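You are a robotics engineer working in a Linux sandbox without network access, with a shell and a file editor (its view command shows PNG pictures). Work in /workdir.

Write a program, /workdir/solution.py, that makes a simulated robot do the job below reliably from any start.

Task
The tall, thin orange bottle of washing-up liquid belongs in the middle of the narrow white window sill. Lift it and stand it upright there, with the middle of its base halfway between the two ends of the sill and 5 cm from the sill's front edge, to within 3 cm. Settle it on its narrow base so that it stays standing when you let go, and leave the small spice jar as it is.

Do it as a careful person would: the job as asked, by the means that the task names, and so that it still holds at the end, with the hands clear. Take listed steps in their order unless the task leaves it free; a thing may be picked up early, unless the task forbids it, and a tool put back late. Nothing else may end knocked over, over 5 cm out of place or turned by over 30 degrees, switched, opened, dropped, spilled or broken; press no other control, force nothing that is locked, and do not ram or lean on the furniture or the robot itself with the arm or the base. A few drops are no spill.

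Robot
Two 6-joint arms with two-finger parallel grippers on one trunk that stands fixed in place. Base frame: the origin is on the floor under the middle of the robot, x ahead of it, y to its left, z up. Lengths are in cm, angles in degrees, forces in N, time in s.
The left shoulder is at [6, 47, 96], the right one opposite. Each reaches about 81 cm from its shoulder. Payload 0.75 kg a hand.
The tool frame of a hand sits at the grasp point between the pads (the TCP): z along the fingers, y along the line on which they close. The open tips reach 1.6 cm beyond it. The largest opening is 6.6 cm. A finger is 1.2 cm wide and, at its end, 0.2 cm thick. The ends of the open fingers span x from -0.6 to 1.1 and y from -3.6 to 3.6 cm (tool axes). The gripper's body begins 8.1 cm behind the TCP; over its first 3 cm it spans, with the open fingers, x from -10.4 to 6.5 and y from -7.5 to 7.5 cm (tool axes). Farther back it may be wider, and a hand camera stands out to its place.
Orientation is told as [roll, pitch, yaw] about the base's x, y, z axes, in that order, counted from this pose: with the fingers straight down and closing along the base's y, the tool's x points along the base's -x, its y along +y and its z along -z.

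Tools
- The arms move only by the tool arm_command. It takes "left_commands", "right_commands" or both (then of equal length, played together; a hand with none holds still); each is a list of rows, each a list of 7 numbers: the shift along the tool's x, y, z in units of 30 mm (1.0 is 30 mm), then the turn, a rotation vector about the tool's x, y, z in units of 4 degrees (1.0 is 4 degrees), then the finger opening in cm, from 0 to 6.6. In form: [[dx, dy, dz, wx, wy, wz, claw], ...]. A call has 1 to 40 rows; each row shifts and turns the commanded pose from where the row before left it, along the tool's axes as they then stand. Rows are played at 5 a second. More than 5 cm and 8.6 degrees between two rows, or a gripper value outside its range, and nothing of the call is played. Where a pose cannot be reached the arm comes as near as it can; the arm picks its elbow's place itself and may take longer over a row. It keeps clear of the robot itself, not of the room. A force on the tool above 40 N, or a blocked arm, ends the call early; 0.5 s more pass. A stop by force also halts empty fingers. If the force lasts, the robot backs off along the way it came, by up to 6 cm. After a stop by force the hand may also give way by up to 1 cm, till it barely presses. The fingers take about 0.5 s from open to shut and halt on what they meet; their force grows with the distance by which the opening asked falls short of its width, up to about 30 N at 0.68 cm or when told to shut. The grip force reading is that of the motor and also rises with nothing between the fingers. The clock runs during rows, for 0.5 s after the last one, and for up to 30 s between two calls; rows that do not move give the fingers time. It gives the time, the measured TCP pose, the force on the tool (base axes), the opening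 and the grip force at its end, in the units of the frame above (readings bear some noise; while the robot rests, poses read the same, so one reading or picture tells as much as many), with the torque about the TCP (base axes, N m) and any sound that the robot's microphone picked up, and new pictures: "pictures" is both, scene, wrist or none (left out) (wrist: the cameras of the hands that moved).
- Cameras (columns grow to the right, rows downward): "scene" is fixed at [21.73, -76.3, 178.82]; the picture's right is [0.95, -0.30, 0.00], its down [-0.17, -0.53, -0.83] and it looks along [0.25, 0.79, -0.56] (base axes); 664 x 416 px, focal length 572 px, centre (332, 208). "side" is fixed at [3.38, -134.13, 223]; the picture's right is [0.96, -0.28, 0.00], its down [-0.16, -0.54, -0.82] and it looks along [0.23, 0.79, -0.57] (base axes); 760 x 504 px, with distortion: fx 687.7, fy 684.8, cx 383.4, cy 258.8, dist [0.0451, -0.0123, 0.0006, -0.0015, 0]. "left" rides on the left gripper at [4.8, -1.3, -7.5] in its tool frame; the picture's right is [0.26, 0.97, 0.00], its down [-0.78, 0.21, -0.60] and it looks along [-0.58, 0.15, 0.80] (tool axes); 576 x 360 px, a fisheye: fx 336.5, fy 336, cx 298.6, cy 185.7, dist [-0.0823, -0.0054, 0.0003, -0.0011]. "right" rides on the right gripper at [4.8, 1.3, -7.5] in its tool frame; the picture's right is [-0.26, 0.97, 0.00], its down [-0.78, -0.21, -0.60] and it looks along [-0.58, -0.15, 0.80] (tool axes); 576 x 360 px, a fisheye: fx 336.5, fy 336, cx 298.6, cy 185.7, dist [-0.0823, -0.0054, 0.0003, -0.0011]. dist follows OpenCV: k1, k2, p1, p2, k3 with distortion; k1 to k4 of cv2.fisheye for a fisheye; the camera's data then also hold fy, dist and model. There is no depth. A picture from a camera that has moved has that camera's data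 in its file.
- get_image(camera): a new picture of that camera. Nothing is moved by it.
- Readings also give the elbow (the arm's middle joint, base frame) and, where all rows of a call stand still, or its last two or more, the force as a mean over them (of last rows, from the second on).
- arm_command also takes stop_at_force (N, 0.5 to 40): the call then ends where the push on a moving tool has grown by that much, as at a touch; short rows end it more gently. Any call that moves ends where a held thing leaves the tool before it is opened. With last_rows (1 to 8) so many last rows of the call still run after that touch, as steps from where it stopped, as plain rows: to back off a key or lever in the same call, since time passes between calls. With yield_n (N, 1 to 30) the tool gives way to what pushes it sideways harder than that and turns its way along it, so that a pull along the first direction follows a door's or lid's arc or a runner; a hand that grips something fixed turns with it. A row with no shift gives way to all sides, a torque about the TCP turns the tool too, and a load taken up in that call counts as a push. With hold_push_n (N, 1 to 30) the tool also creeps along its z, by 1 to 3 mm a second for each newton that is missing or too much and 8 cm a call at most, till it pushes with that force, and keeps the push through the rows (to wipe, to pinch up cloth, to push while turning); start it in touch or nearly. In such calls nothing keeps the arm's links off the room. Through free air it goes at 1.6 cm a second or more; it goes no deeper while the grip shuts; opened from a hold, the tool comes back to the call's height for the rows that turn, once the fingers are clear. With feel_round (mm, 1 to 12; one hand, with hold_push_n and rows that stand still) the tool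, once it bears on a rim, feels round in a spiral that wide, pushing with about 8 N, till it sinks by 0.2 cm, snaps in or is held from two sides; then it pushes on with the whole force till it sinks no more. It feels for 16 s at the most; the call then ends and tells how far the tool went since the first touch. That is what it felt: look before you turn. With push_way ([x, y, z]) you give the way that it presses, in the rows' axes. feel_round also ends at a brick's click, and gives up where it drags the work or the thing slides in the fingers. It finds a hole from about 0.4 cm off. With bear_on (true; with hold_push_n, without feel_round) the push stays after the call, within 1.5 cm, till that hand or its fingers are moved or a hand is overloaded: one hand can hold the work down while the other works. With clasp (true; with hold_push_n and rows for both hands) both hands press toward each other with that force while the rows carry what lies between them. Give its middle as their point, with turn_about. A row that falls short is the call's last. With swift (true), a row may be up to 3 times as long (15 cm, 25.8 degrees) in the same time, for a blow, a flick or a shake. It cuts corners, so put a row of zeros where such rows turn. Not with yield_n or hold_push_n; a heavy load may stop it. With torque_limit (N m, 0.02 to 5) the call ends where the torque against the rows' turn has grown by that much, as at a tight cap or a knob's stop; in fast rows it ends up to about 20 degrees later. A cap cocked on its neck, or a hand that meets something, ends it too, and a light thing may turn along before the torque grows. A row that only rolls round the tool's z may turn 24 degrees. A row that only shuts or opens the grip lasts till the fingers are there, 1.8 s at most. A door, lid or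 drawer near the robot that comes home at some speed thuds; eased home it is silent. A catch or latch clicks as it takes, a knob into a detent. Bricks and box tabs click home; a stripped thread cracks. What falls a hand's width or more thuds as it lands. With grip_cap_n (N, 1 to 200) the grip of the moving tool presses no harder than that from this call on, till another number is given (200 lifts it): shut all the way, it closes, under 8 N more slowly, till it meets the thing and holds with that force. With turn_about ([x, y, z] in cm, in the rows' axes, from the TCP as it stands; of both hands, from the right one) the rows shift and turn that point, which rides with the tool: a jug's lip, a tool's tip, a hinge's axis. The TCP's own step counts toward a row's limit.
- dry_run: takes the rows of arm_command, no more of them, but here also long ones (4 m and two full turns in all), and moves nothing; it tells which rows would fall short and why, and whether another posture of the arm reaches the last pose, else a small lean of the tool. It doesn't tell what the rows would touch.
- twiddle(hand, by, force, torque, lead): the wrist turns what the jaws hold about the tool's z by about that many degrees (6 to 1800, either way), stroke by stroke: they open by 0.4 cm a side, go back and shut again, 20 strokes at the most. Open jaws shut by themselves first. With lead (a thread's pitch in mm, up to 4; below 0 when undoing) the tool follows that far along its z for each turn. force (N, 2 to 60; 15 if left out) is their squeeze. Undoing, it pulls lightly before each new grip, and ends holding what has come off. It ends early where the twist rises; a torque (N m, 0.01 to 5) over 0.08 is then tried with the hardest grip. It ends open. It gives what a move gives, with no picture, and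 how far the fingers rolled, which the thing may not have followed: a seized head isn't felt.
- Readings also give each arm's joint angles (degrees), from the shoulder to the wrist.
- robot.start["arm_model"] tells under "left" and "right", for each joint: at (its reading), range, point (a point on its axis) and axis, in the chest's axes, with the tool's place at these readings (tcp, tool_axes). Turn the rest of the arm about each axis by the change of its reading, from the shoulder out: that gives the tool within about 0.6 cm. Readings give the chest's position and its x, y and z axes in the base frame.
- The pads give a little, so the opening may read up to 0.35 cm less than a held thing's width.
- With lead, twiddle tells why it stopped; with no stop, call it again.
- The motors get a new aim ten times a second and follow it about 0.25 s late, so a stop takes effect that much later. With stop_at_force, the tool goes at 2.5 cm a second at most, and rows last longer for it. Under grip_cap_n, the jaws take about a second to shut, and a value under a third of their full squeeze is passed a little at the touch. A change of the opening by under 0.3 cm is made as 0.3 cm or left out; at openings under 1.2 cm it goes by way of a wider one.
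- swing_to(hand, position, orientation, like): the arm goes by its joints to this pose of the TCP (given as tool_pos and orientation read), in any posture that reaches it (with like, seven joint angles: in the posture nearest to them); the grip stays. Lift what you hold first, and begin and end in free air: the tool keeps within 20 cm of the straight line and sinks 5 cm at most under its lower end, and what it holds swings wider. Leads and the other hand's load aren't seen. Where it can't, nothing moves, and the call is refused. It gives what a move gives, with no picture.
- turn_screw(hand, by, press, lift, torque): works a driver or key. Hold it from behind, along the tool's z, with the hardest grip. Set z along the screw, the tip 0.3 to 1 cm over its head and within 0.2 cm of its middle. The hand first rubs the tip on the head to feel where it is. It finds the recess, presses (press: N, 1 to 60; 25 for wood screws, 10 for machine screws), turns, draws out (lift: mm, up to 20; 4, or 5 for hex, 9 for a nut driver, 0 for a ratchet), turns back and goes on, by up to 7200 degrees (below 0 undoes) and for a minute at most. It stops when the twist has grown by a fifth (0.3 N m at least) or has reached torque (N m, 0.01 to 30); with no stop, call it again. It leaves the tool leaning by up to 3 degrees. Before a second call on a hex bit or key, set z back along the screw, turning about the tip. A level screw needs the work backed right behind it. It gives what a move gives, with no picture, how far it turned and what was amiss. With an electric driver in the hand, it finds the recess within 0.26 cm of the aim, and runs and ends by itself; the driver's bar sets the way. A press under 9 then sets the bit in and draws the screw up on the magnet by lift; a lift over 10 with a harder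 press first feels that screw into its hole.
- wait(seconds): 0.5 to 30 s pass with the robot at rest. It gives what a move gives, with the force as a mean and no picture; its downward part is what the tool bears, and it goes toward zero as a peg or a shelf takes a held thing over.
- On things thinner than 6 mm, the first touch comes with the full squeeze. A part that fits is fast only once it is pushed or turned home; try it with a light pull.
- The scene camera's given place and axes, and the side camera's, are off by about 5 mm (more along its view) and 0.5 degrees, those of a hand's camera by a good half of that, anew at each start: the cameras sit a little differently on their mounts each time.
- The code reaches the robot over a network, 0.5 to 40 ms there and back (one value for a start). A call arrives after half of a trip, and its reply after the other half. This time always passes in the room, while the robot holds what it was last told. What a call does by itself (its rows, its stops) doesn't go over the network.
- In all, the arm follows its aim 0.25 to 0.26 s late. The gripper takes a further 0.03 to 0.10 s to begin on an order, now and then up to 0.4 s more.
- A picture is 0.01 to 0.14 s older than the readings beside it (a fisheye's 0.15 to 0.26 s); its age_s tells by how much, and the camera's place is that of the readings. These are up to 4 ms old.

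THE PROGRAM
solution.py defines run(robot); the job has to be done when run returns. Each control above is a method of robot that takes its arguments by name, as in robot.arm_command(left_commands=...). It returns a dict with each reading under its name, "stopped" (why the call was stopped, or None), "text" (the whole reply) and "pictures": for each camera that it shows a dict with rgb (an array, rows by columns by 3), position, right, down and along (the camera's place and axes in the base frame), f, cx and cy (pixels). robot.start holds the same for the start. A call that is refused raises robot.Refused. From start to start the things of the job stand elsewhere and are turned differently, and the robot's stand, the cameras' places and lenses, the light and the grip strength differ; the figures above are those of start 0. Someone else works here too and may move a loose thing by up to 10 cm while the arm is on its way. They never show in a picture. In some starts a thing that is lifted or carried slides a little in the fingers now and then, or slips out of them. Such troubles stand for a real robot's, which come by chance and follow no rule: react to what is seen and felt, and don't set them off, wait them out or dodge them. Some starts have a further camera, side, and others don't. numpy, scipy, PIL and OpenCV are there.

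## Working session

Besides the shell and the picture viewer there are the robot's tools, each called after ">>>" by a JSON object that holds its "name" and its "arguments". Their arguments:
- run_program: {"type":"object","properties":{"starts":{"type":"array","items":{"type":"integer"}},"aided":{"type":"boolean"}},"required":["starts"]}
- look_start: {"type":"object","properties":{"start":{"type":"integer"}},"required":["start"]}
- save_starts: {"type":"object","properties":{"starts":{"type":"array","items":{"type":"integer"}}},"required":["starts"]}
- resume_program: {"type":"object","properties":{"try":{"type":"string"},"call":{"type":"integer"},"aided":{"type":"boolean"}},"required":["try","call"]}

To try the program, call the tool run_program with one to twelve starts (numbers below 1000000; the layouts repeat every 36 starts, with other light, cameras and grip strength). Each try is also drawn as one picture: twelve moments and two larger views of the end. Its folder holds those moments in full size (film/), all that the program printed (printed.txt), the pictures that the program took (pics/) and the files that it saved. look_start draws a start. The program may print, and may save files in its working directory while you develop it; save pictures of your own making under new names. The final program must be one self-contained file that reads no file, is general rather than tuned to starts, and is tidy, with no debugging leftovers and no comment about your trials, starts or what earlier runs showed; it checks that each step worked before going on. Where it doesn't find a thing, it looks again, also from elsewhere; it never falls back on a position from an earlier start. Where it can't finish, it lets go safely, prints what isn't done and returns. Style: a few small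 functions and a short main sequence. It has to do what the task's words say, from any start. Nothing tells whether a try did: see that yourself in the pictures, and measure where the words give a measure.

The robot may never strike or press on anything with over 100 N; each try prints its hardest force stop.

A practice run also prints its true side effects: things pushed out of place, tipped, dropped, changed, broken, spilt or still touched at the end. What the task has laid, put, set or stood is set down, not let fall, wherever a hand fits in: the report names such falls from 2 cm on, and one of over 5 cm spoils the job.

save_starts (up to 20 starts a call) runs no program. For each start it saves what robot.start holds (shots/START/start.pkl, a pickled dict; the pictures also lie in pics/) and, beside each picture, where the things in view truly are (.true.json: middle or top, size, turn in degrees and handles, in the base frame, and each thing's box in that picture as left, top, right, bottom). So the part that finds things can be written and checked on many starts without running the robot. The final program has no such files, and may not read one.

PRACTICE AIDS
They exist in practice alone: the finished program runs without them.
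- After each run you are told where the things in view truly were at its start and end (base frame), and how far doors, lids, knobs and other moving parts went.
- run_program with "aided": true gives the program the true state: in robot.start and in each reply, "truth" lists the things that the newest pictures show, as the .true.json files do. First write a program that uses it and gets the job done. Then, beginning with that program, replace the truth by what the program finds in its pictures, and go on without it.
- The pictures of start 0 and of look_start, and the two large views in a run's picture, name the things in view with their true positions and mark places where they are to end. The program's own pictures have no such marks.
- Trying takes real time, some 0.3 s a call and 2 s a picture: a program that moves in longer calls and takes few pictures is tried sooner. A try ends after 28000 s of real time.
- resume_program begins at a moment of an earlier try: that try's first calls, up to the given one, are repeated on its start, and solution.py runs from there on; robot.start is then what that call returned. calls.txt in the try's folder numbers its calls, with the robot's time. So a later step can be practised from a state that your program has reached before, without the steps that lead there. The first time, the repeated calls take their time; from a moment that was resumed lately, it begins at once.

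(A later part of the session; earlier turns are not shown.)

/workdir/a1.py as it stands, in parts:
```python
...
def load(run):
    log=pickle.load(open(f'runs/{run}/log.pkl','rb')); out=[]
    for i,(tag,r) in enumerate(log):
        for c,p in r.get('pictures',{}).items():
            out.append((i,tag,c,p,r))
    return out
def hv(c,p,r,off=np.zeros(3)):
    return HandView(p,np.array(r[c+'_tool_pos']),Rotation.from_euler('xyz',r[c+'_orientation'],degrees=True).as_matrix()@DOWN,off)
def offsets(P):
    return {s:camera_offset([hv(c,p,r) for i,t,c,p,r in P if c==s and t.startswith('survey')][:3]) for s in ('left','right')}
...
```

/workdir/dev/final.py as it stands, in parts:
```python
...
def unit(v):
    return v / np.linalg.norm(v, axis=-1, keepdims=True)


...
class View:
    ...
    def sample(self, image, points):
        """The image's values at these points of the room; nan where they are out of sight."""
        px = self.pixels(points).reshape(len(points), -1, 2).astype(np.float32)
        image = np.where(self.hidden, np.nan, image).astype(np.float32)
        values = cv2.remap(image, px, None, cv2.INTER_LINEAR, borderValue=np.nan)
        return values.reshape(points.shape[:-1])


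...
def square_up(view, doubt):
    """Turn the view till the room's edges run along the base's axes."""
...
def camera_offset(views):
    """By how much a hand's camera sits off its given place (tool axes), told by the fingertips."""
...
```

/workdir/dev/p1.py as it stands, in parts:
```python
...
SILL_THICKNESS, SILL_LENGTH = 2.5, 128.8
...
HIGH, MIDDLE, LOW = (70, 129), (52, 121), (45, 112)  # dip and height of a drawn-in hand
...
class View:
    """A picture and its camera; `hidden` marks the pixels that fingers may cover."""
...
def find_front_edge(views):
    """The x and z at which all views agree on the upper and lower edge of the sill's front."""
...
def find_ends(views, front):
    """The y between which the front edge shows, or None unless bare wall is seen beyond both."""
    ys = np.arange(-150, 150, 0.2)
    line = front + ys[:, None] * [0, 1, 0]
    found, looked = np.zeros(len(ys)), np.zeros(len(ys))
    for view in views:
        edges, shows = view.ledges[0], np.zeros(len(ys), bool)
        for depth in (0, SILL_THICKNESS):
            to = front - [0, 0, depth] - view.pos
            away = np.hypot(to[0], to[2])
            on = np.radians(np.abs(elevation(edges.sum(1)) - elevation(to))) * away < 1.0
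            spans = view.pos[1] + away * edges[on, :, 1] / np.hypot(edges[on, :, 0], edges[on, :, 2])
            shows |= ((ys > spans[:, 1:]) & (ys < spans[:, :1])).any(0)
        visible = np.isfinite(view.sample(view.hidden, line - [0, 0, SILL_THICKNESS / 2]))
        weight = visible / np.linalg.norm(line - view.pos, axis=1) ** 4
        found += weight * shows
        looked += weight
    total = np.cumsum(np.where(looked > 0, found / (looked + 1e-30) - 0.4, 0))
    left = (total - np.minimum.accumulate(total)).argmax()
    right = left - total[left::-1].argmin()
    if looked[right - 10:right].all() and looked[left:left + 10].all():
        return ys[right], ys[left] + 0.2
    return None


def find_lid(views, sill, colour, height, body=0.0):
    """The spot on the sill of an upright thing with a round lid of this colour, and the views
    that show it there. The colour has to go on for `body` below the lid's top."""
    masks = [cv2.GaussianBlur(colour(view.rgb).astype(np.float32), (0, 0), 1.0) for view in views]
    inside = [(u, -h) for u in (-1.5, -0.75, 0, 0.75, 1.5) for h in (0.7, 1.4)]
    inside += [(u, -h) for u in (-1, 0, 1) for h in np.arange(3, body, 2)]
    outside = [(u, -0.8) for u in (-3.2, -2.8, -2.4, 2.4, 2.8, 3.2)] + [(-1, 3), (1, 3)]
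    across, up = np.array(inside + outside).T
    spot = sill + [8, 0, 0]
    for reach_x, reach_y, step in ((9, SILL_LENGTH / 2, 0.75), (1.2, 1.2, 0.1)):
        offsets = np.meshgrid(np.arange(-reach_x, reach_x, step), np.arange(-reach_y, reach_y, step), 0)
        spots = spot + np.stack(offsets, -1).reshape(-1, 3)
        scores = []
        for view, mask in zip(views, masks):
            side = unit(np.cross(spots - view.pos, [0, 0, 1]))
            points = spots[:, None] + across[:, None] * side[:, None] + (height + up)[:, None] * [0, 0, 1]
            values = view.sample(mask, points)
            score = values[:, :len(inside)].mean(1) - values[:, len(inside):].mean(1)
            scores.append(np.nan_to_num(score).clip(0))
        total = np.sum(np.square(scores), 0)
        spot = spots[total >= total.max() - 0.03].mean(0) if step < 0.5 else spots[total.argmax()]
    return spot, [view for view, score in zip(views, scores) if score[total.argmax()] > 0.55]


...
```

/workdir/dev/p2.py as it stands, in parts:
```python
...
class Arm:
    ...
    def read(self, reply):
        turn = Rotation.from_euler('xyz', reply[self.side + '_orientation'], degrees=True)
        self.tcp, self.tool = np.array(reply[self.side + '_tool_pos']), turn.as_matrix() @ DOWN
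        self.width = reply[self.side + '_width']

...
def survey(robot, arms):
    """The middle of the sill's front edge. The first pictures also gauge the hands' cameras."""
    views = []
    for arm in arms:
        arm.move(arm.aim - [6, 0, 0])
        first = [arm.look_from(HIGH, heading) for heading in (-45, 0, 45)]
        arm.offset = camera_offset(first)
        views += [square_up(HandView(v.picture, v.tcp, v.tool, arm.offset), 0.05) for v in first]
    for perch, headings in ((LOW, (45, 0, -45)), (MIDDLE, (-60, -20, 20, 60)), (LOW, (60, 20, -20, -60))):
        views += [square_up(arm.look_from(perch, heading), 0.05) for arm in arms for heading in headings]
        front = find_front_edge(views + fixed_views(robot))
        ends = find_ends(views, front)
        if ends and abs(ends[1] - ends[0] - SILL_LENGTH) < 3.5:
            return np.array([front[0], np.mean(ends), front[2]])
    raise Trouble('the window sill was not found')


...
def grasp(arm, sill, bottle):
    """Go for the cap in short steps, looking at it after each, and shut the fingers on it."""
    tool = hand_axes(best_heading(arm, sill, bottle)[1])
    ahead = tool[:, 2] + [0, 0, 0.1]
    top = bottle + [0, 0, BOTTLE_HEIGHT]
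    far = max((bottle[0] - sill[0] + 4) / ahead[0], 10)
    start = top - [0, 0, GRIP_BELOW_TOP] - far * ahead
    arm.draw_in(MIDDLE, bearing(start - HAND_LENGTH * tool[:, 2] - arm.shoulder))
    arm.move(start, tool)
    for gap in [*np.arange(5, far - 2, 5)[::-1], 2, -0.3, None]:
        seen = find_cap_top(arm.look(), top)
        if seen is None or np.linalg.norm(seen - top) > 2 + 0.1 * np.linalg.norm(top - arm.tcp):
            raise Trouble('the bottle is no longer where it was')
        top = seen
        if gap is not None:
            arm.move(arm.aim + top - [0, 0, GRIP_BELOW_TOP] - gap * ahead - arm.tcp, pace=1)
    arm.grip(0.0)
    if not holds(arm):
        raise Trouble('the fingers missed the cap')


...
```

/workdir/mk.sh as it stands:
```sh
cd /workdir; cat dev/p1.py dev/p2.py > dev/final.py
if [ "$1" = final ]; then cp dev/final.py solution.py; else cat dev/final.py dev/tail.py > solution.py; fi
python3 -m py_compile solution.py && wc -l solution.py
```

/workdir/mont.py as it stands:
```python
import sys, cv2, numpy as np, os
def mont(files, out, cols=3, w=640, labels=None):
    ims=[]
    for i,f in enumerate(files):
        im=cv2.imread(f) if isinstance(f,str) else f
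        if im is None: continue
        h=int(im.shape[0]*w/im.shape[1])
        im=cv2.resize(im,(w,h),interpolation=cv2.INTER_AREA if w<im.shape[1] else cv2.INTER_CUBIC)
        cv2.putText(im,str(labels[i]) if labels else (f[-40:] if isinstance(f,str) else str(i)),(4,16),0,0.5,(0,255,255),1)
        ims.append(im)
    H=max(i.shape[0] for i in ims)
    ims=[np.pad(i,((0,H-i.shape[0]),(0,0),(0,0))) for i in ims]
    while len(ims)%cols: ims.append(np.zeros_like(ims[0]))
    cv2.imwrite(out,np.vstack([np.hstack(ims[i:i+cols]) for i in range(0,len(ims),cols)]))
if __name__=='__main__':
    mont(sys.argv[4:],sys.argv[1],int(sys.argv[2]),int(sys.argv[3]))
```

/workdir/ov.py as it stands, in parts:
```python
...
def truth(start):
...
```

View /workdir/view/ov.png

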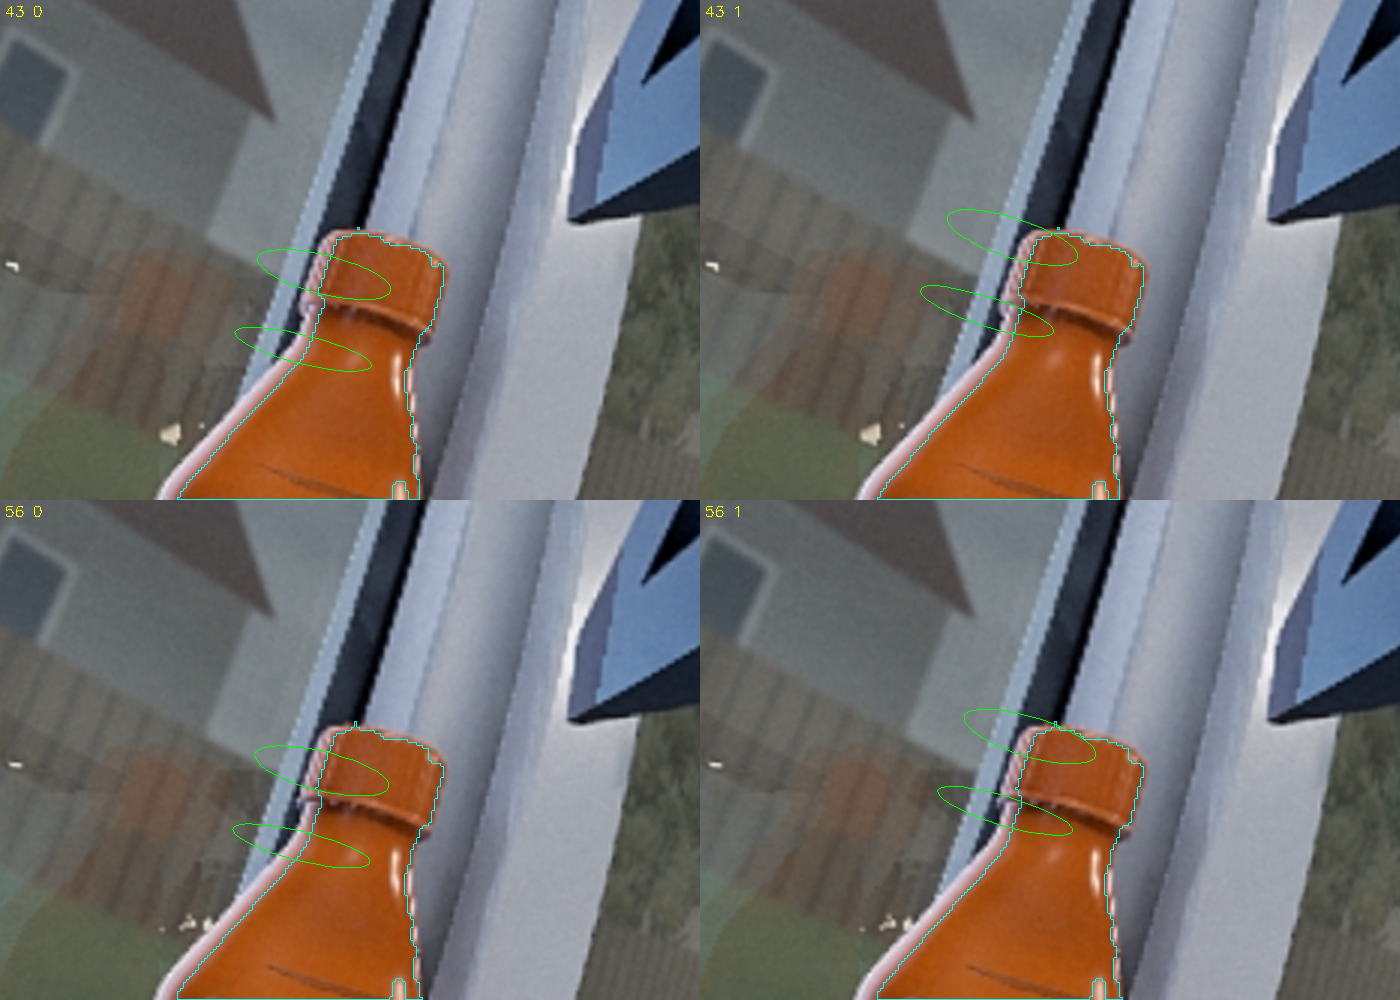

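```bash
cd /workdir && cat > a3.py <<'EOF'
from a1 import *
import glob
rows=[]
for run in sorted(glob.glob('runs/00[67]_*')):
    run=run[5:]; P=load(run); S,B,yaw,J=truth(int(run.split('start')[1]))
    off={s:camera_offset([hv(c,p,r) for i,t,c,p,r in P if c==s and t.startswith('survey')][:3]) for s in ('left','right')}
    n=0
    for i,t,c,p,r in P:
        if c in off and t.startswith('survey') and n<14:
            n+=1
            v=square_up(hv(c,p,r,off[c]),0.05)
            for col,top in ((orange,np.r_[B[:2],125.6]),(yellow,np.r_[J[:2],113.3])):
                d=np.linalg.norm(top-v.pos)
                if d>50: continue
                side=unit(np.cross(top-v.pos,[0,0,1]))
                u=np.arange(-6,6,0.05)
                pts=top+u[None,:,None]*side-np.array([0.6,0.9,1.2])[:,None,None]*[0,0,1]
                m=v.sample(col(v.rgb).astype(float),pts).mean(0)
                on=np.nan_to_num(m)>0.5
                if on.sum()<60 or on.sum()>100: continue
                a,b=np.flatnonzero(on)[[0,-1]]
                if a<5 or b>len(u)-6 or not np.isfinite(m[a-5:b+5]).all() or b-a>100: continue
                res=(u[a]+u[b])/2   # seen - true ; camera truly at -res
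                rows.append((run,c,-res,np.cross(v.turn,v.pos-v.tcp)@side,np.cross(v.turn,v.tool[:,2])@side,d))
for r in rows[::3]: print(r[0],r[1],np.array(r[2:]))
A=np.array([r[2:] for r in rows]); print(len(A),'rms raw',A[:,0].std(),np.sqrt((A[:,0]**2).mean()))
for L in (0,5,10,15,20,25): print(L,np.sqrt(((A[:,0]-A[:,1]-L*A[:,2])**2).mean()))
EOF
python3 a3.py
```

```text
006_start36 left [ 0.1  -0.01 -0.01 44.37]
006_start41 left [ 0.13  0.   -0.02 32.88]
006_start52 left [-0.45  0.11 -0.02 40.11]
007_start0 left [-0.07  0.01 -0.01 45.59]
007_start21 left [ 0.15 -0.32  0.04 39.5 ]
15 rms raw 0.3600308628745892 0.3632606961031352
0 0.3977333930226761
5 0.29333830064368244
10 0.22950810100499885
15 0.24098066588944925
20 0.31975067997007967
25 0.43032594211055714
```

```bash
cd /workdir && python3 - <<'EOF'
s=open('dev/p1.py').read()
old=s[s.index("    total = np.cumsum(np.where(looked > 0"):s.index("def find_lid")]
new='''    total = np.cumsum(np.where(looked > 0, found / (looked + 1e-30) - 0.4, 0))
    span, slack = int(SILL_LENGTH / 0.2), 50
    start = slack + (total[slack + span:-slack] - total[slack:-slack - span]).argmax()
    right = start - slack + total[start - slack:start + slack].argmin()
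    left = start + span - slack + total[start + span - slack:start + span + slack].argmax()
    if looked[right - 10:right].all() and looked[left:left + 10].all():
        return ys[right], ys[left] + 0.2
    return None


'''
s=s.replace(old,new)
open('dev/p1.py','w').write(s)
s=open('dev/p2.py').read()
s=s.replace("> 2 + 0.1 * np.linalg.norm(top - arm.tcp)","> 3 + 0.15 * np.linalg.norm(top - arm.tcp)")
s=s.replace("for heading in (-45, 0, 45)]","for heading in arm.outward * np.array([-45, -10, 30])]")
s=s.replace("(LOW, (45, 0, -45))","(LOW, (45, 0, -45))")
open('dev/p2.py','w').write(s)
EOF
sh mk.sh
cat > a4.py <<'EOF'
from a1 import *
import glob
for run in sys.argv[1:]:
  for run in sorted(glob.glob(f'runs/{run}*')):
    run=run[5:]; P=load(run); S,B,yaw,J=truth(int(run.split('start')[1])); S=S-[6,0,0]
    off=offsets(P)
    print(run,end=' ')
    fv=[square_up(View(p),0.012) for i,t,c,p,r in P if c in ('scene','side') and t.startswith('survey')][:2]
    for L in (None,12,20):
        vs=[square_up(hv(c,p,r,off[c]),0.05) for i,t,c,p,r in P if c in off and t.startswith('survey')][:12]
        if L:
            for v in vs: v.pos=v.pos+np.cross(v.turn,v.pos-v.tcp+L*v.tool[:,2])
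        f=find_front_edge(vs+fv); e=find_ends(vs,f)
        print('|',L,(f-S)[[0,2]],None if e is None else np.array(e)-S[1]-[-64.4,64.4],end=' ')
    print()
EOF
python3 a4.py 007
```

```text
570 solution.py
007_start0 | None [ 0.6  -0.65] [-0.4  0.8] | 12 [ 0.6  -0.65] [-0.6  0.8] | 20 [ 0.6 -0.5] [-0.8  1. ] 
007_start2 | None [-0.  -0.2] [-0.   0.2] | 12 [-0.  -0.2] [-0.   0.4] | 20 [ 0.15 -0.35] [-0.6  0.6] 
007_start21 | None [ 0.15 -0.2 ] [-0.2  0.6] | 12 [ 0.3  -0.35] [-0.8  0.4] | 20 [ 0.3  -0.35] [-1.4 -0. ] 
```

>>> {"name": "run_program", "arguments": {"starts": [2,0,21], "aided": true}}

```text
start 2: the program ran to its end; ended at 117 s after 89 calls; force stops 0; side effects: none; picture: runs/008_start2/film.png
truly, at the start (base frame, cm): washing-up liquid middle [37.5, -3.4, 114.1], turned 164.0 degrees; fourth window sill top [40.0, -15.0, 103.0], turned -90.0 degrees; lid middle [38.0, 22.4, 112.4], turned 90.0 degrees; spice jar middle [38.0, 22.4, 108.0], turned 90.0 degrees; second window handle middle [42.9, -19.4, 142.7], turned to 0.0 degrees (shut 0.0, open 90.0)
truly, at the end (base frame, cm): washing-up liquid middle [39.8, -14.5, 114.1], turned 155.0 degrees; fourth window sill top [40.0, -15.0, 103.0], turned -90.0 degrees; lid middle [38.0, 22.4, 112.4], turned 90.0 degrees; lid middle [39.8, -14.5, 124.4], turned 155.0 degrees; spice jar middle [38.0, 22.4, 108.0], turned 90.0 degrees; second window handle middle [42.9, -19.4, 142.7], turned to 0.0 degrees (shut 0.0, open 90.0)
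truly, parts that move: second window handle turns from 0 (shut) to 90 (open) degrees: 0 at the start, 0 to 0 on the way, 0 at the end
Done: the bottle stands 0.8 cm from its place.

start 0: the program ran to its end; ended at 228 s after 181 calls; force stops 0; side effects: none; picture: runs/008_start0/film.png
truly, at the start (base frame, cm): washing-up liquid middle [58.4, 21.5, 114.1], turned -11.0 degrees; fourth window sill top [55.0, -25.0, 103.0], turned -90.0 degrees; lid middle [53.0, 32.9, 112.4], turned 90.0 degrees; spice jar middle [53.0, 32.9, 108.0], turned 90.0 degrees; lid middle [58.4, 21.5, 124.4], turned -11.0 degrees; second window handle middle [57.9, -29.4, 142.7], turned to 0.0 degrees (shut 0.0, open 90.0)
truly, at the end (base frame, cm): washing-up liquid middle [55.2, -24.9, 114.1], turned -73.0 degrees; fourth window sill top [55.0, -25.0, 103.0], turned -90.0 degrees; lid middle [55.2, -24.9, 124.4], turned -73.0 degrees; lid middle [53.0, 32.9, 112.4], turned 90.0 degrees; spice jar middle [53.0, 32.9, 108.0], turned 90.0 degrees; second window handle middle [57.9, -29.4, 142.7], turned to 0.0 degrees (shut 0.0, open 90.0)
truly, parts that move: second window handle turns from 0 (shut) to 90 (open) degrees: 0 at the start, 0 to 0 on the way, 0 at the end
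Done: the bottle stands 0.4 cm from its place.

start 21: the program ran to its end; ended at 117 s after 88 calls; force stops 0; side effects: none; picture: runs/008_start21/film.png
truly, at the start (base frame, cm): washing-up liquid middle [45.7, -4.4, 114.1], turned 74.0 degrees; fourth window sill top [40.0, -10.0, 103.0], turned -90.0 degrees; lid middle [38.0, 27.6, 112.4], turned 90.0 degrees; spice jar middle [38.0, 27.6, 108.0], turned 90.0 degrees; second window handle middle [42.9, -14.4, 142.7], turned to 0.0 degrees (shut 0.0, open 90.0)
truly, at the end (base frame, cm): washing-up liquid middle [38.8, -9.8, 114.1], turned 67.0 degrees; fourth window sill top [40.0, -10.0, 103.0], turned -90.0 degrees; lid middle [38.0, 27.6, 112.4], turned 90.0 degrees; spice jar middle [38.0, 27.6, 108.0], turned 90.0 degrees; lid middle [38.8, -9.8, 124.4], turned 67.0 degrees; second window handle middle [42.9, -14.4, 142.7], turned to 0.0 degrees (shut 0.0, open 90.0)
truly, parts that move: second window handle turns from 0 (shut) to 90 (open) degrees: 0 at the start, 0 to 0 on the way, 0 at the end; second window sash turns from 0 (shut) to 80 (open) degrees: 0 at the start, 0 to 0 on the way, 0 at the end
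Done: the bottle stands 0.4 cm from its place.
```

```bash
cd /workdir && grep -v 'fixed_views' runs/008_start0/out.txt | cut -c1-200 | sed 's/  */ /g'
```

```text
 >> camera_offset [ 0.05 0.05 -0.39]
 >> camera_offset [-0.16 -0.31 0.21]
 >> find_front_edge [ 49.75 0. 102.05]
 >> find_ends (array([-90.4, 40.2]), np.float64(130.6))
 >> survey [ 49.75 -25.1 102.05]
 >> find_lid (array([ 58.32, 20.95, 102.05]), 3)
 >> find_lid (array([ 53.81, 35.2 , 102.05]), 2)
 >> locate (array([ 58.32, 20.95, 102.05]), array([ 53.81, 35.2 , 102.05]))
 >> plan (np.float64(4.55), 'left', [[58.3, 20.9], [56.7, 20.9], [56.3, 16.8], [55.9, 12.6], [55.5, 8.4], [55.1, 4.2], [54.7, -0.0]])
43 grasp.draw_in.move l t 61.8 tcp [ 16.5 33.6 121.2] err [-0.4 0.1 0.2] F 8 w 6.6 0 q [ 54 -52 106 -2 87 2] 
44 grasp.move l t 66.7 tcp [ 45.6 21.4 121.9] err [-0.1 -0. -0.2] F 12 w 6.6 0 q [ 51 -8 106 -97 49 101] 
45 grasp.look l t 67.5 tcp [ 45.7 21.4 121.9] err [-0.1 -0.1 -0.2] F 10 w 6.6 0 q [ 51 -8 106 -97 49 101] [([58.4, 21.5, 114.1], -11.0, 0)]
 >> find_cap_top (array([ 60.1 , 21.35, 126.33]), 'in tool', array([-4.49, 0.62, 14.38]))
46 grasp.move l t 69.0 tcp [ 50. 22. 123.9] err [-0.2 0.1 -0.3] F 13 w 6.6 0 q [ 45 -3 98 -95 43 96] 
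47 grasp.look l t 69.7 tcp [ 50. 22. 123.9] err [-0.2 0.1 -0.3] F 13 w 6.6 0 q [ 45 -3 98 -95 43 96] [([58.4, 21.5, 114.1], -11.0, 0)]
 >> find_cap_top (array([ 59.33, 21.34, 126.09]), 'in tool', array([-2.18, -0.23, 9.34]))
48 grasp.move l t 71.3 tcp [ 54.5 21.4 124.3] err [ 0. -0. -0.3] F 14 w 6.6 0 q [ 41 4 89 -92 39 93] 
49 grasp.look l t 72.0 tcp [ 54.6 21.4 124.4] err [ 0.1 -0. -0.2] F 14 w 6.6 0 q [ 41 4 88 -92 39 93] [([58.4, 21.5, 114.1], -11.0, 0)]
 >> find_cap_top (array([ 59.03, 21.45, 126.12]), 'in tool', array([-1.79, 0.25, 4.41]))
50 grasp.move l t 73.2 tcp [ 56.8 21.6 124.6] err [-0.1 0. -0.3] F 16 w 6.6 0 q [ 39 7 84 -91 36 91] 
51 grasp.look l t 73.9 tcp [ 56.8 21.6 124.6] err [-0.1 -0. -0.3] F 14 w 6.6 0 q [ 39 7 84 -91 36 90] [([58.4, 21.5, 114.1], -11.0, 0)]
 >> find_cap_top (array([ 58.79, 21.47, 126.13]), 'in tool', array([-1.55, -0.01, 1.95]))
52 grasp.move l t 75.0 tcp [ 59.1 21.4 124.8] err [-0.1 -0.1 -0.3] F 16 w 6.6 0 q [ 37 11 78 -88 35 87] 
53 grasp.look l t 75.8 tcp [ 59.1 21.3 124.8] err [-0.1 -0.1 -0.3] F 16 w 6.6 0 q [ 37 11 78 -88 35 87] [([58.4, 21.5, 114.1], -11.0, 0)]
 >> find_cap_top (array([ 58.67, 21.56, 125.93]), 'in tool', array([-1.1 , 0.21, -0.44]))
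54 grasp.grip l t 77.3 tcp [ 59.1 21.3 124.8] err [-0.1 -0.2 -0.3] F 15 w 3.43 30 q [ 37 11 78 -88 35 87] 
55 carry.move l t 78.6 tcp [ 59.5 20.9 126.8] err [ 0.3 -0.5 -1.3] F 22 w 3.43 30 q [ 37 12 72 -79 35 77] 
56 carry.look l t 79.3 tcp [ 59.5 20.9 126.8] err [ 0.3 -0.5 -1.3] F 21 w 3.43 30 q [ 37 12 72 -79 35 77] [([58.6, 21.1, 116.1], -12.0, 1)]
57 carry.move l t 80.3 tcp [ 59.5 20.9 127.8] err [ 0.4 -0.5 -1.3] F 23 w 3.43 31 q [ 37 12 70 -76 35 74] 
58 carry.look l t 81.0 tcp [ 59.6 20.9 127.9] err [ 0.4 -0.5 -1.3] F 23 w 3.43 30 q [ 37 12 69 -76 35 74] [([58.7, 21.1, 117.1], -12.0, 1)]
59 carry.move l t 82.0 tcp [ 59.1 20.4 125.9] err [ 1.5 -1.1 -3.3] F 23 w 3.43 29 q [ 38 12 73 -78 35 76] 
60 carry.look l t 82.7 tcp [ 59. 20.3 126. ] err [ 1.4 -1.1 -3.2] F 21 w 3.43 29 q [ 38 12 73 -78 35 76] [([57.8, 20.7, 115.3], -12.0, 3)]
61 carry.move l t 84.2 tcp [ 57.5 17. 129.8] err [ 0.3 -0.3 -1.2] F 24 w 3.43 30 q [ 41 13 64 -70 36 66] 
62 carry.look l t 84.9 tcp [ 57.5 16.9 129.8] err [ 0.3 -0.4 -1.2] F 24 w 3.43 30 q [ 41 13 64 -70 36 66] [([56.6, 17.1, 119.1], -16.0, 1)]
63 carry.move l t 86.5 tcp [ 57.4 12.8 127.7] err [ 0.5 -0.2 -1.3] F 16 w 3.43 31 q [ 44 17 63 -73 36 70] 
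64 carry.look l t 87.2 tcp [ 57.4 12.8 127.7] err [ 0.5 -0.2 -1.3] F 17 w 3.43 30 q [ 44 17 63 -73 35 70] [([56.4, 13.0, 116.9], -20.0, 1)]
65 carry.move l t 88.7 tcp [ 56.7 8.5 127.7] err [ 0.3 -0.4 -1.4] F 25 w 3.43 30 q [ 47 22 55 -69 36 64] 
66 carry.look l t 89.5 tcp [ 56.7 8.5 127.8] err [ 0.3 -0.4 -1.4] F 26 w 3.43 30 q [ 47 22 55 -69 36 64] [([55.8, 8.8, 117.0], -24.0, 1)]
67 carry.move l t 91.1 tcp [ 56.4 4.5 127.6] err [ 0.4 -0.2 -1.6] F 27 w 3.43 30 q [ 48 26 48 -61 32 57] 
68 carry.look l t 91.8 tcp [ 56.4 4.4 127.6] err [ 0.4 -0.3 -1.6] F 26 w 3.43 30 q [ 48 26 48 -61 32 57] [([55.4, 4.8, 116.8], -31.0, 2)]
69 carry.move l t 93.6 tcp [ 55.9 -0. 127.6] err [ 0.3 -0.5 -1.8] F 29 w 3.47 30 q [ 48 32 39 -39 27 35] 
70 carry.look l t 94.3 tcp [ 56. -0.1 127.6] err [ 0.3 -0.6 -1.8] F 28 w 3.47 30 q [ 48 32 38 -39 27 35] [([54.9, 0.5, 116.7], -43.0, 3)]
71 let_go.set_down.move l t 95.2 tcp [ 56.1 -0.3 127. ] err [ 0.5 -0.8 -1.9] F 10 w 3.47 30 q [ 48 32 40 -40 26 37] 
72 let_go.set_down.move l t 96.2 tcp [ 56.3 -0.5 125.6] err [ 0.7 -1. -2.9] F 17 w 3.47 30 q [ 48 32 42 -42 25 39] 
73 let_go.set_down.move l t 97.1 tcp [ 56.3 -0.6 125.2] err [ 0.7 -1.1 -2.8] F 27 w 3.47 29 q [ 48 32 44 -44 23 42] 
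74 let_go.set_down.move l t 98.0 tcp [ 56.2 -0.5 125.2] err [ 0.6 -1. -2.3] F 25 w 3.47 30 q [ 48 31 45 -46 22 44] 
75 let_go.set_down.move l t 98.9 tcp [ 56. -0.4 125.2] err [ 0.4 -0.9 -1.8] F 24 w 3.47 30 q [ 48 30 47 -49 22 46] 
76 let_go.set_down.move l t 99.9 tcp [ 55.9 -0.2 125.1] err [ 0.3 -0.7 -1.3] F 21 w 3.47 30 q [ 48 29 49 -52 20 50] 
77 let_go.set_down.move l t 100.8 tcp [ 55.8 -0.1 125.1] err [ 0.2 -0.6 -0.8] F 19 w 3.47 30 q [ 48 29 50 -54 20 52] 
78 let_go.set_down.move l t 101.7 tcp [ 55.6 0. 125.1] err [ 0. -0.5 -0.3] F 19 w 3.47 30 q [ 48 28 51 -57 19 55] 
79 let_go.look l t 102.4 tcp [ 55.6 0. 125.1] err [ 0. -0.5 -0.3] F 18 w 3.47 30 q [ 48 28 51 -57 19 55] [([54.8, 0.4, 114.2], -44.0, 2)]
80 let_go.grip l t 104.2 tcp [ 55.6 -0. 125.1] err [ 0. -0.5 -0.3] F 1 w 3.5 16 q [ 48 28 51 -57 19 55] 
81 let_go.grip l t 105.5 tcp [ 55.6 -0. 125.1] err [-0. -0.6 -0.3] F 1 w 3.81 1 q [ 48 28 51 -57 19 55] 
82 let_go.grip l t 106.7 tcp [ 55.6 -0. 125.1] err [-0. -0.6 -0.3] F 8 w 4.73 0 q [ 48 28 51 -57 19 55] 
83 let_go.grip l t 108.6 tcp [ 55.6 -0. 125.1] err [-0. -0.6 -0.4] F 1 w 6.6 0 q [ 48 28 51 -57 19 55] 
84 let_go.look l t 109.3 tcp [ 55.6 -0. 125.1] err [-0. -0.6 -0.4] F 1 w 6.6 0 q [ 48 28 51 -57 19 55] [([54.4, 0.1, 114.1], -45.0, 0)]
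85 let_go.move l t 112.3 tcp [ 46.3 5.6 124.7] err [ 0.5 -1. -1.7] F 16 w 6.6 0 q [ 53 5 85 -86 21 86] 
86 let_go.draw_in.move l t 117.2 tcp [ 16.8 33.1 120.6] err [ 0.2 -0.2 -0.4] F 9 w 6.6 0 q [ 53 -51 106 -1 87 0] 
 >> find_lid (array([ 54.53, 0.28, 102.05]), 4)
 >> find_lid (array([ 53.67, 34.93, 102.05]), 2)
 >> locate (array([ 54.53, 0.28, 102.05]), array([ 53.67, 34.93, 102.05]))
 >> plan (np.float64(1.36), 'right', [[54.5, 0.3], [54.6, -3.9], [54.6, -8.2], [54.6, -12.4], [54.7, -16.6], [54.7, -20.9], [54.7, -25.1]])
93 grasp.draw_in.move r t 121.7 tcp [ 16.1 -33.2 121.1] err [-0.2 -0.2 0.1] F 5 w 6.6 0 q [ 56 -51 106 -2 87 2] 
94 grasp.move r t 126.8 tcp [ 45.3 -5.2 121.9] err [-0.5 0.1 -0.4] F 15 w 6.6 0 q [ 54 5 91 -103 22 104] 
95 grasp.look r t 127.5 tcp [ 45.3 -5.1 122. ] err [-0.4 0.1 -0.4] F 15 w 6.6 0 q [ 54 5 91 -104 22 104] [([54.4, 0.1, 114.1], -45.0, 0)]
 >> find_cap_top (array([ 58.3 , -0.66, 126.49]), 'in tool', array([-4.65, -3.36, 13.3 ]))
96 grasp.move r t 130.1 tcp [ 54.4 -3.2 124.4] err [-0.1 0.2 -0.6] F 19 w 6.6 0 q [ 46 20 65 -69 15 67] 
97 grasp.look r t 130.8 tcp [ 54.5 -3.2 124.4] err [-0.1 0.2 -0.6] F 15 w 6.6 0 q [ 46 20 65 -68 15 67] [([54.4, 0.1, 114.1], -45.0, 0)]
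 >> find_cap_top (array([ 56.71, -0.57, 125.79]), 'in tool', array([-1.41, 1.03, 3.3 ]))
98 grasp.move r t 131.8 tcp [ 55.3 -1.8 124.4] err [ 0.2 0. -0.5] F 20 w 6.6 0 q [ 47 24 60 -63 16 62] 
99 grasp.look r t 132.5 tcp [ 55.3 -1.8 124.4] err [ 0.2 0.1 -0.5] F 19 w 6.6 0 q [ 47 24 59 -63 16 62] [([54.4, 0.1, 114.1], -45.0, 0)]
 >> find_cap_top (array([ 56.76, -0.49, 125.95]), 'in tool', array([-1.61, 0.34, 1.9 ]))
100 grasp.move r t 133.6 tcp [ 56.7 -0.2 124.4] err [-0. 0.2 -0.8] F 24 w 6.6 0 q [ 47 30 49 -52 18 50] 
101 grasp.look r t 134.3 tcp [ 56.8 -0.1 124.4] err [-0. 0.2 -0.8] F 23 w 6.6 0 q [ 47 30 49 -52 18 50] [([54.4, 0.1, 114.1], -45.0, 0)]
 >> find_cap_top (array([ 56.33, -0.67, 125.66]), 'in tool', array([-1.2 , -0.24, -0.65]))
102 grasp.grip r t 135.9 tcp [ 56.8 -0.2 124.4] err [ 0. 0.2 -0.8] F 16 w 3.37 30 q [ 47 30 49 -51 18 50] 
103 carry.move r t 137.3 tcp [ 57.2 0.2 126.2] err [ 0.4 0.6 -2. ] F 36 w 3.37 30 q [ 47 34 38 -37 25 34] 
104 carry.look r t 138.0 tcp [ 57.2 0.2 126.3] err [ 0.4 0.6 -1.9] F 36 w 3.37 30 q [ 47 34 38 -36 25 34] [([54.7, 0.3, 116.1], -46.0, 1)]
105 carry.move r t 139.0 tcp [ 57.2 0.2 127.6] err [ 0.4 0.6 -1.8] F 37 w 3.37 30 q [ 47 36 32 -32 28 28] 
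106 carry.look r t 139.7 tcp [ 57.2 0.2 127.6] err [ 0.4 0.6 -1.8] F 25 w 3.37 29 q [ 47 36 32 -32 29 29] [([54.8, 0.2, 117.4], -46.0, 1)]
107 carry.move r t 141.6 tcp [ 58.1 -2.9 124.8] err [ 1.3 1.7 -4.5] F 37 w 3.37 30 q [ 48 33 42 -58 34 54] 
108 carry.look r t 142.4 tcp [ 58.1 -2.9 124.8] err [ 1.3 1.7 -4.4] F 35 w 3.37 30 q [ 48 32 42 -58 34 54] [([55.3, -2.6, 114.6], -57.0, 3)]
109 carry.move r t 144.1 tcp [ 58.2 -6.7 127.4] err [ 1.4 2.1 -4.5] F 25 w 3.37 30 q [ 47 29 43 -58 38 52] 
110 carry.look r t 144.8 tcp [ 58.2 -6.8 127.4] err [ 1.3 2.1 -4.4] F 23 w 3.4 30 q [ 47 29 43 -58 38 52] [([55.5, -6.4, 117.3], -62.0, 2)]
111 carry.move r t 146.4 tcp [ 58.3 -11.2 128. ] err [ 1.4 1.9 -3.9] F 31 w 3.4 30 q [ 44 22 54 -64 37 59] 
112 carry.look r t 147.1 tcp [ 58.3 -11.2 128. ] err [ 1.4 1.9 -3.9] F 31 w 3.4 30 q [ 44 22 54 -64 37 59] [([55.7, -10.6, 117.9], -64.0, 2)]
113 carry.move r t 148.6 tcp [ 58.1 -15.8 127.8] err [ 1.2 1.5 -3.5] F 28 w 3.4 30 q [ 41 15 64 -70 36 65] 
114 carry.look r t 149.3 tcp [ 58.1 -15.8 127.8] err [ 1.2 1.5 -3.5] F 23 w 3.4 30 q [ 41 15 64 -70 36 65] [([55.6, -15.1, 117.6], -68.0, 2)]
115 carry.move r t 150.9 tcp [ 58.3 -20.2 127.8] err [ 1.4 1.3 -3.1] F 26 w 3.4 30 q [ 38 11 71 -72 35 69] 
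116 carry.look r t 151.6 tcp [ 58.3 -20.2 127.8] err [ 1.4 1.3 -3.1] F 24 w 3.4 30 q [ 38 11 71 -72 35 69] [([55.8, -19.3, 117.7], -71.0, 1)]
117 carry.move r t 153.3 tcp [ 58.3 -24.2 127.7] err [ 1.4 1.6 -2.9] F 23 w 3.4 30 q [ 35 7 76 -75 36 72] 
118 carry.look r t 154.0 tcp [ 58.3 -24.3 127.7] err [ 1.3 1.5 -2.9] F 23 w 3.4 30 q [ 35 7 76 -75 36 72] [([55.9, -23.2, 117.5], -75.0, 1)]
119 let_go.set_down.move r t 154.9 tcp [ 58.2 -24.4 127. ] err [ 1.2 1.3 -3. ] F 23 w 3.4 30 q [ 35 7 77 -76 35 74] 
120 let_go.set_down.move r t 155.8 tcp [ 58.3 -24.5 126.6] err [ 1.3 1.2 -3. ] F 24 w 3.4 30 q [ 35 7 78 -78 35 76] 
121 let_go.set_down.move r t 156.8 tcp [ 58.3 -24.6 126.1] err [ 1.3 1.2 -3. ] F 24 w 3.4 30 q [ 35 7 80 -79 35 77] 
122 let_go.set_down.move r t 157.7 tcp [ 58.2 -24.6 125.8] err [ 1.3 1.2 -2.8] F 23 w 3.4 30 q [ 35 6 80 -80 35 79] 
123 let_go.set_down.move r t 158.6 tcp [ 58.2 -24.6 125.1] err [ 1.3 1.2 -2.9] F 23 w 3.4 29 q [ 35 6 82 -82 35 80] 
124 let_go.set_down.move r t 159.5 tcp [ 58.2 -24.6 124.6] err [ 1.2 1.1 -2.9] F 23 w 3.4 30 q [ 35 6 83 -83 35 82] 
125 let_go.set_down.move r t 160.7 tcp [ 58.1 -24.8 124.5] err [ 1.1 1. -2.6] F 23 w 3.4 30 q [ 35 6 84 -84 34 84] 
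126 let_go.set_down.move r t 161.6 tcp [ 57.8 -24.8 124.5] err [ 0.9 0.9 -2.1] F 21 w 3.4 30 q [ 35 5 85 -86 34 86] 
127 let_go.set_down.move r t 162.5 tcp [ 57.8 -24.9 124.6] err [ 0.8 0.9 -1.5] F 21 w 3.4 31 q [ 35 5 85 -88 34 87] 
128 let_go.set_down.move r t 163.4 tcp [ 57.6 -25. 124.6] err [ 0.6 0.8 -1. ] F 20 w 3.4 30 q [ 35 5 86 -89 34 89] 
129 let_go.set_down.move r t 164.4 tcp [ 57.4 -25.1 124.6] err [ 0.4 0.7 -0.5] F 19 w 3.4 30 q [ 35 4 87 -91 34 91] 
130 let_go.look r t 165.1 tcp [ 57.4 -25.1 124.6] err [ 0.4 0.6 -0.5] F 19 w 3.4 30 q [ 35 4 87 -91 34 91] [([55.3, -23.7, 114.2], -73.0, 1)]
131 let_go.grip r t 166.0 tcp [ 57.3 -25.1 124.6] err [ 0.4 0.6 -0.4] F 17 w 3.43 13 q [ 35 4 87 -92 34 92] 
132 let_go.grip r t 167.4 tcp [ 57.3 -25.2 124.5] err [ 0.3 0.6 -0.6] F 9 w 3.74 0 q [ 35 4 87 -91 34 91] 
133 let_go.grip r t 168.4 tcp [ 57.3 -25.2 124.4] err [ 0.3 0.6 -0.6] F 13 w 4.66 0 q [ 35 4 87 -91 34 91] 
134 let_go.grip r t 169.9 tcp [ 57.4 -25.2 124.3] err [ 0.4 0.5 -0.8] F 9 w 6.56 0 q [ 34 4 88 -92 34 92] 
135 let_go.look r t 170.6 tcp [ 57.4 -25.2 124.3] err [ 0.4 0.5 -0.8] F 9 w 6.56 0 q [ 34 4 88 -92 34 92] [([55.4, -23.4, 114.1], -72.0, 0)]
136 let_go.move r t 173.6 tcp [ 46.3 -25.1 125.4] err [ 0.6 0.7 -0.7] F 16 w 6.56 0 q [ 47 -12 104 -91 46 91] 
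137 let_go.draw_in.move r t 178.3 tcp [ 18.1 -34.2 120.4] err [ 0.2 0.1 -0.6] F 9 w 6.56 0 q [ 48 -51 107 -1 87 1] 
 >> find_lid (array([ 55.51, -23.33, 102.05]), 4)
 >> find_lid (array([ 53.67, 35.15, 102.05]), 2)
 >> locate (array([ 55.51, -23.33, 102.05]), array([ 53.67, 35.15, 102.05]))
 >> plan (0.0, 'right', [[55.5, -23.3], [54.7, -25.1]])
144 grasp.draw_in.move r t 183.8 tcp [ 17.2 -33.8 120.8] err [-0.1 0. -0.2] F 4 w 6.56 0 q [ 52 -51 106 -2 87 1] 
145 grasp.move r t 188.7 tcp [ 45.2 -23.6 121.9] err [-0.3 0. -0.5] F 13 w 6.56 0 q [ 50 -11 110 -97 48 101] 
146 grasp.look r t 189.4 tcp [ 45.3 -23.6 121.9] err [-0.2 0. -0.4] F 14 w 6.56 0 q [ 50 -11 110 -98 48 101] [([55.4, -23.4, 114.1], -72.0, 0)]
 >> find_cap_top (array([ 57.95, -25.55, 125.71]), 'in tool', array([-3.83, -2.48, 12.57]))
147 grasp.move r t 191.8 tcp [ 53.1 -25.6 124.1] err [-0.1 0.1 -0.3] F 16 w 6.56 0 q [ 37 -3 97 -95 36 96] 
148 grasp.look r t 192.5 tcp [ 53.1 -25.6 124.1] err [-0. 0.1 -0.3] F 16 w 6.56 0 q [ 37 -3 97 -95 36 96] [([55.4, -23.4, 114.1], -72.0, 0)]
 >> find_cap_top (array([ 57.13, -24.96, 125.66]), 'in tool', array([-1.6 , 0.54, 4. ]))
149 grasp.move r t 193.7 tcp [ 54.9 -25. 124.1] err [-0.3 0.1 -0.3] F 16 w 6.56 0 q [ 36 0 93 -94 35 95] 
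150 grasp.look r t 194.4 tcp [ 55. -25. 124.2] err [-0.2 0.1 -0.3] F 17 w 6.56 0 q [ 36 0 93 -94 35 95] [([55.4, -23.4, 114.1], -72.0, 0)]
 >> find_cap_top (array([ 56.94, -24.95, 125.6 ]), 'in tool', array([-1.46, -0.05, 1.99]))
151 grasp.move r t 195.5 tcp [ 57.3 -24.9 124.2] err [-0.1 0.2 -0.4] F 17 w 6.56 0 q [ 34 4 88 -93 33 93] 
152 grasp.look r t 196.2 tcp [ 57.4 -24.9 124.2] err [-0.1 0.2 -0.4] F 17 w 6.56 0 q [ 34 4 88 -93 33 93] [([55.4, -23.4, 114.1], -72.0, 0)]
 >> find_cap_top (array([ 56.84, -24.86, 125.69]), 'in tool', array([-1.47, 0.01, -0.54]))
153 grasp.grip r t 197.8 tcp [ 57.4 -24.8 124.2] err [-0. 0.2 -0.4] F 10 w 3.43 30 q [ 34 4 88 -93 33 93] 
154 carry.move r t 199.1 tcp [ 57.7 -24.7 126.1] err [ 0.2 0.4 -1.5] F 22 w 3.43 30 q [ 34 5 83 -84 33 83] 
155 carry.look r t 199.8 tcp [ 57.7 -24.7 126.2] err [ 0.2 0.4 -1.4] F 22 w 3.43 30 q [ 34 5 83 -84 33 83] [([55.6, -23.5, 116.3], -72.0, 1)]
156 carry.move r t 200.8 tcp [ 57.7 -24.6 127.4] err [ 0.3 0.4 -1.3] F 23 w 3.43 30 q [ 34 5 80 -81 33 79] 
157 carry.look r t 201.5 tcp [ 57.7 -24.6 127.4] err [ 0.3 0.4 -1.2] F 22 w 3.43 30 q [ 34 5 80 -80 33 79] [([55.7, -23.5, 117.5], -72.0, 0)]
158 carry.move r t 202.4 tcp [ 58. -25.5 125.5] err [ 1.3 1.4 -2.9] F 23 w 3.43 29 q [ 34 5 83 -81 33 80] 
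159 carry.look r t 203.2 tcp [ 58. -25.5 125.6] err [ 1.3 1.3 -2.9] F 21 w 3.43 30 q [ 34 5 83 -81 33 80] [([55.7, -24.5, 115.7], -74.0, 2)]
160 let_go.set_down.move r t 204.1 tcp [ 58. -25.7 125.1] err [ 1.2 1.1 -2.9] F 22 w 3.43 30 q [ 34 5 84 -83 33 82] 
161 let_go.set_down.move r t 205.0 tcp [ 57.9 -25.8 124.6] err [ 1.2 1.1 -2.9] F 22 w 3.43 29 q [ 34 4 85 -84 33 84] 
162 let_go.set_down.move r t 205.9 tcp [ 57.9 -25.8 124.2] err [ 1.2 1.1 -2.7] F 22 w 3.43 29 q [ 34 4 86 -86 33 86] 
163 let_go.set_down.move r t 206.9 tcp [ 57.7 -25.9 124.1] err [ 1. 0.9 -2.3] F 22 w 3.43 30 q [ 33 4 87 -88 33 87] 
164 let_go.set_down.move r t 207.8 tcp [ 57.5 -26.1 124.1] err [ 0.8 0.8 -1.8] F 21 w 3.43 29 q [ 33 4 88 -89 33 90] 
165 let_go.set_down.move r t 208.7 tcp [ 57.3 -26.2 124.2] err [ 0.6 0.7 -1.3] F 19 w 3.43 30 q [ 33 3 89 -91 33 91] 
166 let_go.set_down.move r t 209.6 tcp [ 57.1 -26.3 124.2] err [ 0.4 0.6 -0.8] F 19 w 3.43 29 q [ 34 3 90 -93 33 94] 
167 let_go.set_down.move r t 210.6 tcp [ 57. -26.3 124.2] err [ 0.2 0.5 -0.2] F 20 w 3.43 30 q [ 34 2 90 -94 33 95] 
168 let_go.look r t 211.3 tcp [ 56.9 -26.3 124.2] err [ 0.2 0.5 -0.2] F 18 w 3.43 30 q [ 34 2 91 -94 33 95] [([55.1, -25.0, 114.2], -73.0, 1)]
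169 let_go.grip r t 212.2 tcp [ 57. -26.3 124.2] err [ 0.2 0.5 -0.2] F 17 w 3.47 13 q [ 33 2 91 -94 33 95] 
170 let_go.grip r t 213.1 tcp [ 57. -26.3 124.1] err [ 0.2 0.5 -0.3] F 9 w 3.77 1 q [ 33 2 91 -94 33 95] 
171 let_go.grip r t 214.2 tcp [ 57. -26.4 123.9] err [ 0.3 0.4 -0.6] F 10 w 4.66 0 q [ 33 2 91 -94 33 94] 
172 let_go.grip r t 215.8 tcp [ 57. -26.4 123.8] err [ 0.3 0.4 -0.6] F 11 w 6.56 0 q [ 33 2 91 -94 33 94] 
173 let_go.look r t 216.5 tcp [ 57. -26.5 123.8] err [ 0.3 0.4 -0.6] F 9 w 6.56 0 q [ 33 2 91 -94 33 94] [([55.2, -24.9, 114.1], -73.0, 0)]
174 let_go.move r t 219.2 tcp [ 46.4 -26.3 124.7] err [ 0.6 0.6 -0.8] F 17 w 6.56 0 q [ 45 -13 106 -92 44 93] 
175 let_go.draw_in.move r t 223.8 tcp [ 18.4 -34.6 120.4] err [ 0.3 0. -0.6] F 9 w 6.56 0 q [ 45 -51 107 -1 87 0] 
 >> find_lid (array([ 55.16, -25.02, 102.05]), 4)
 >> find_lid (array([ 53.65, 35. , 102.05]), 2)
 >> locate (array([ 55.16, -25.02, 102.05]), array([ 53.65, 35. , 102.05]))
```

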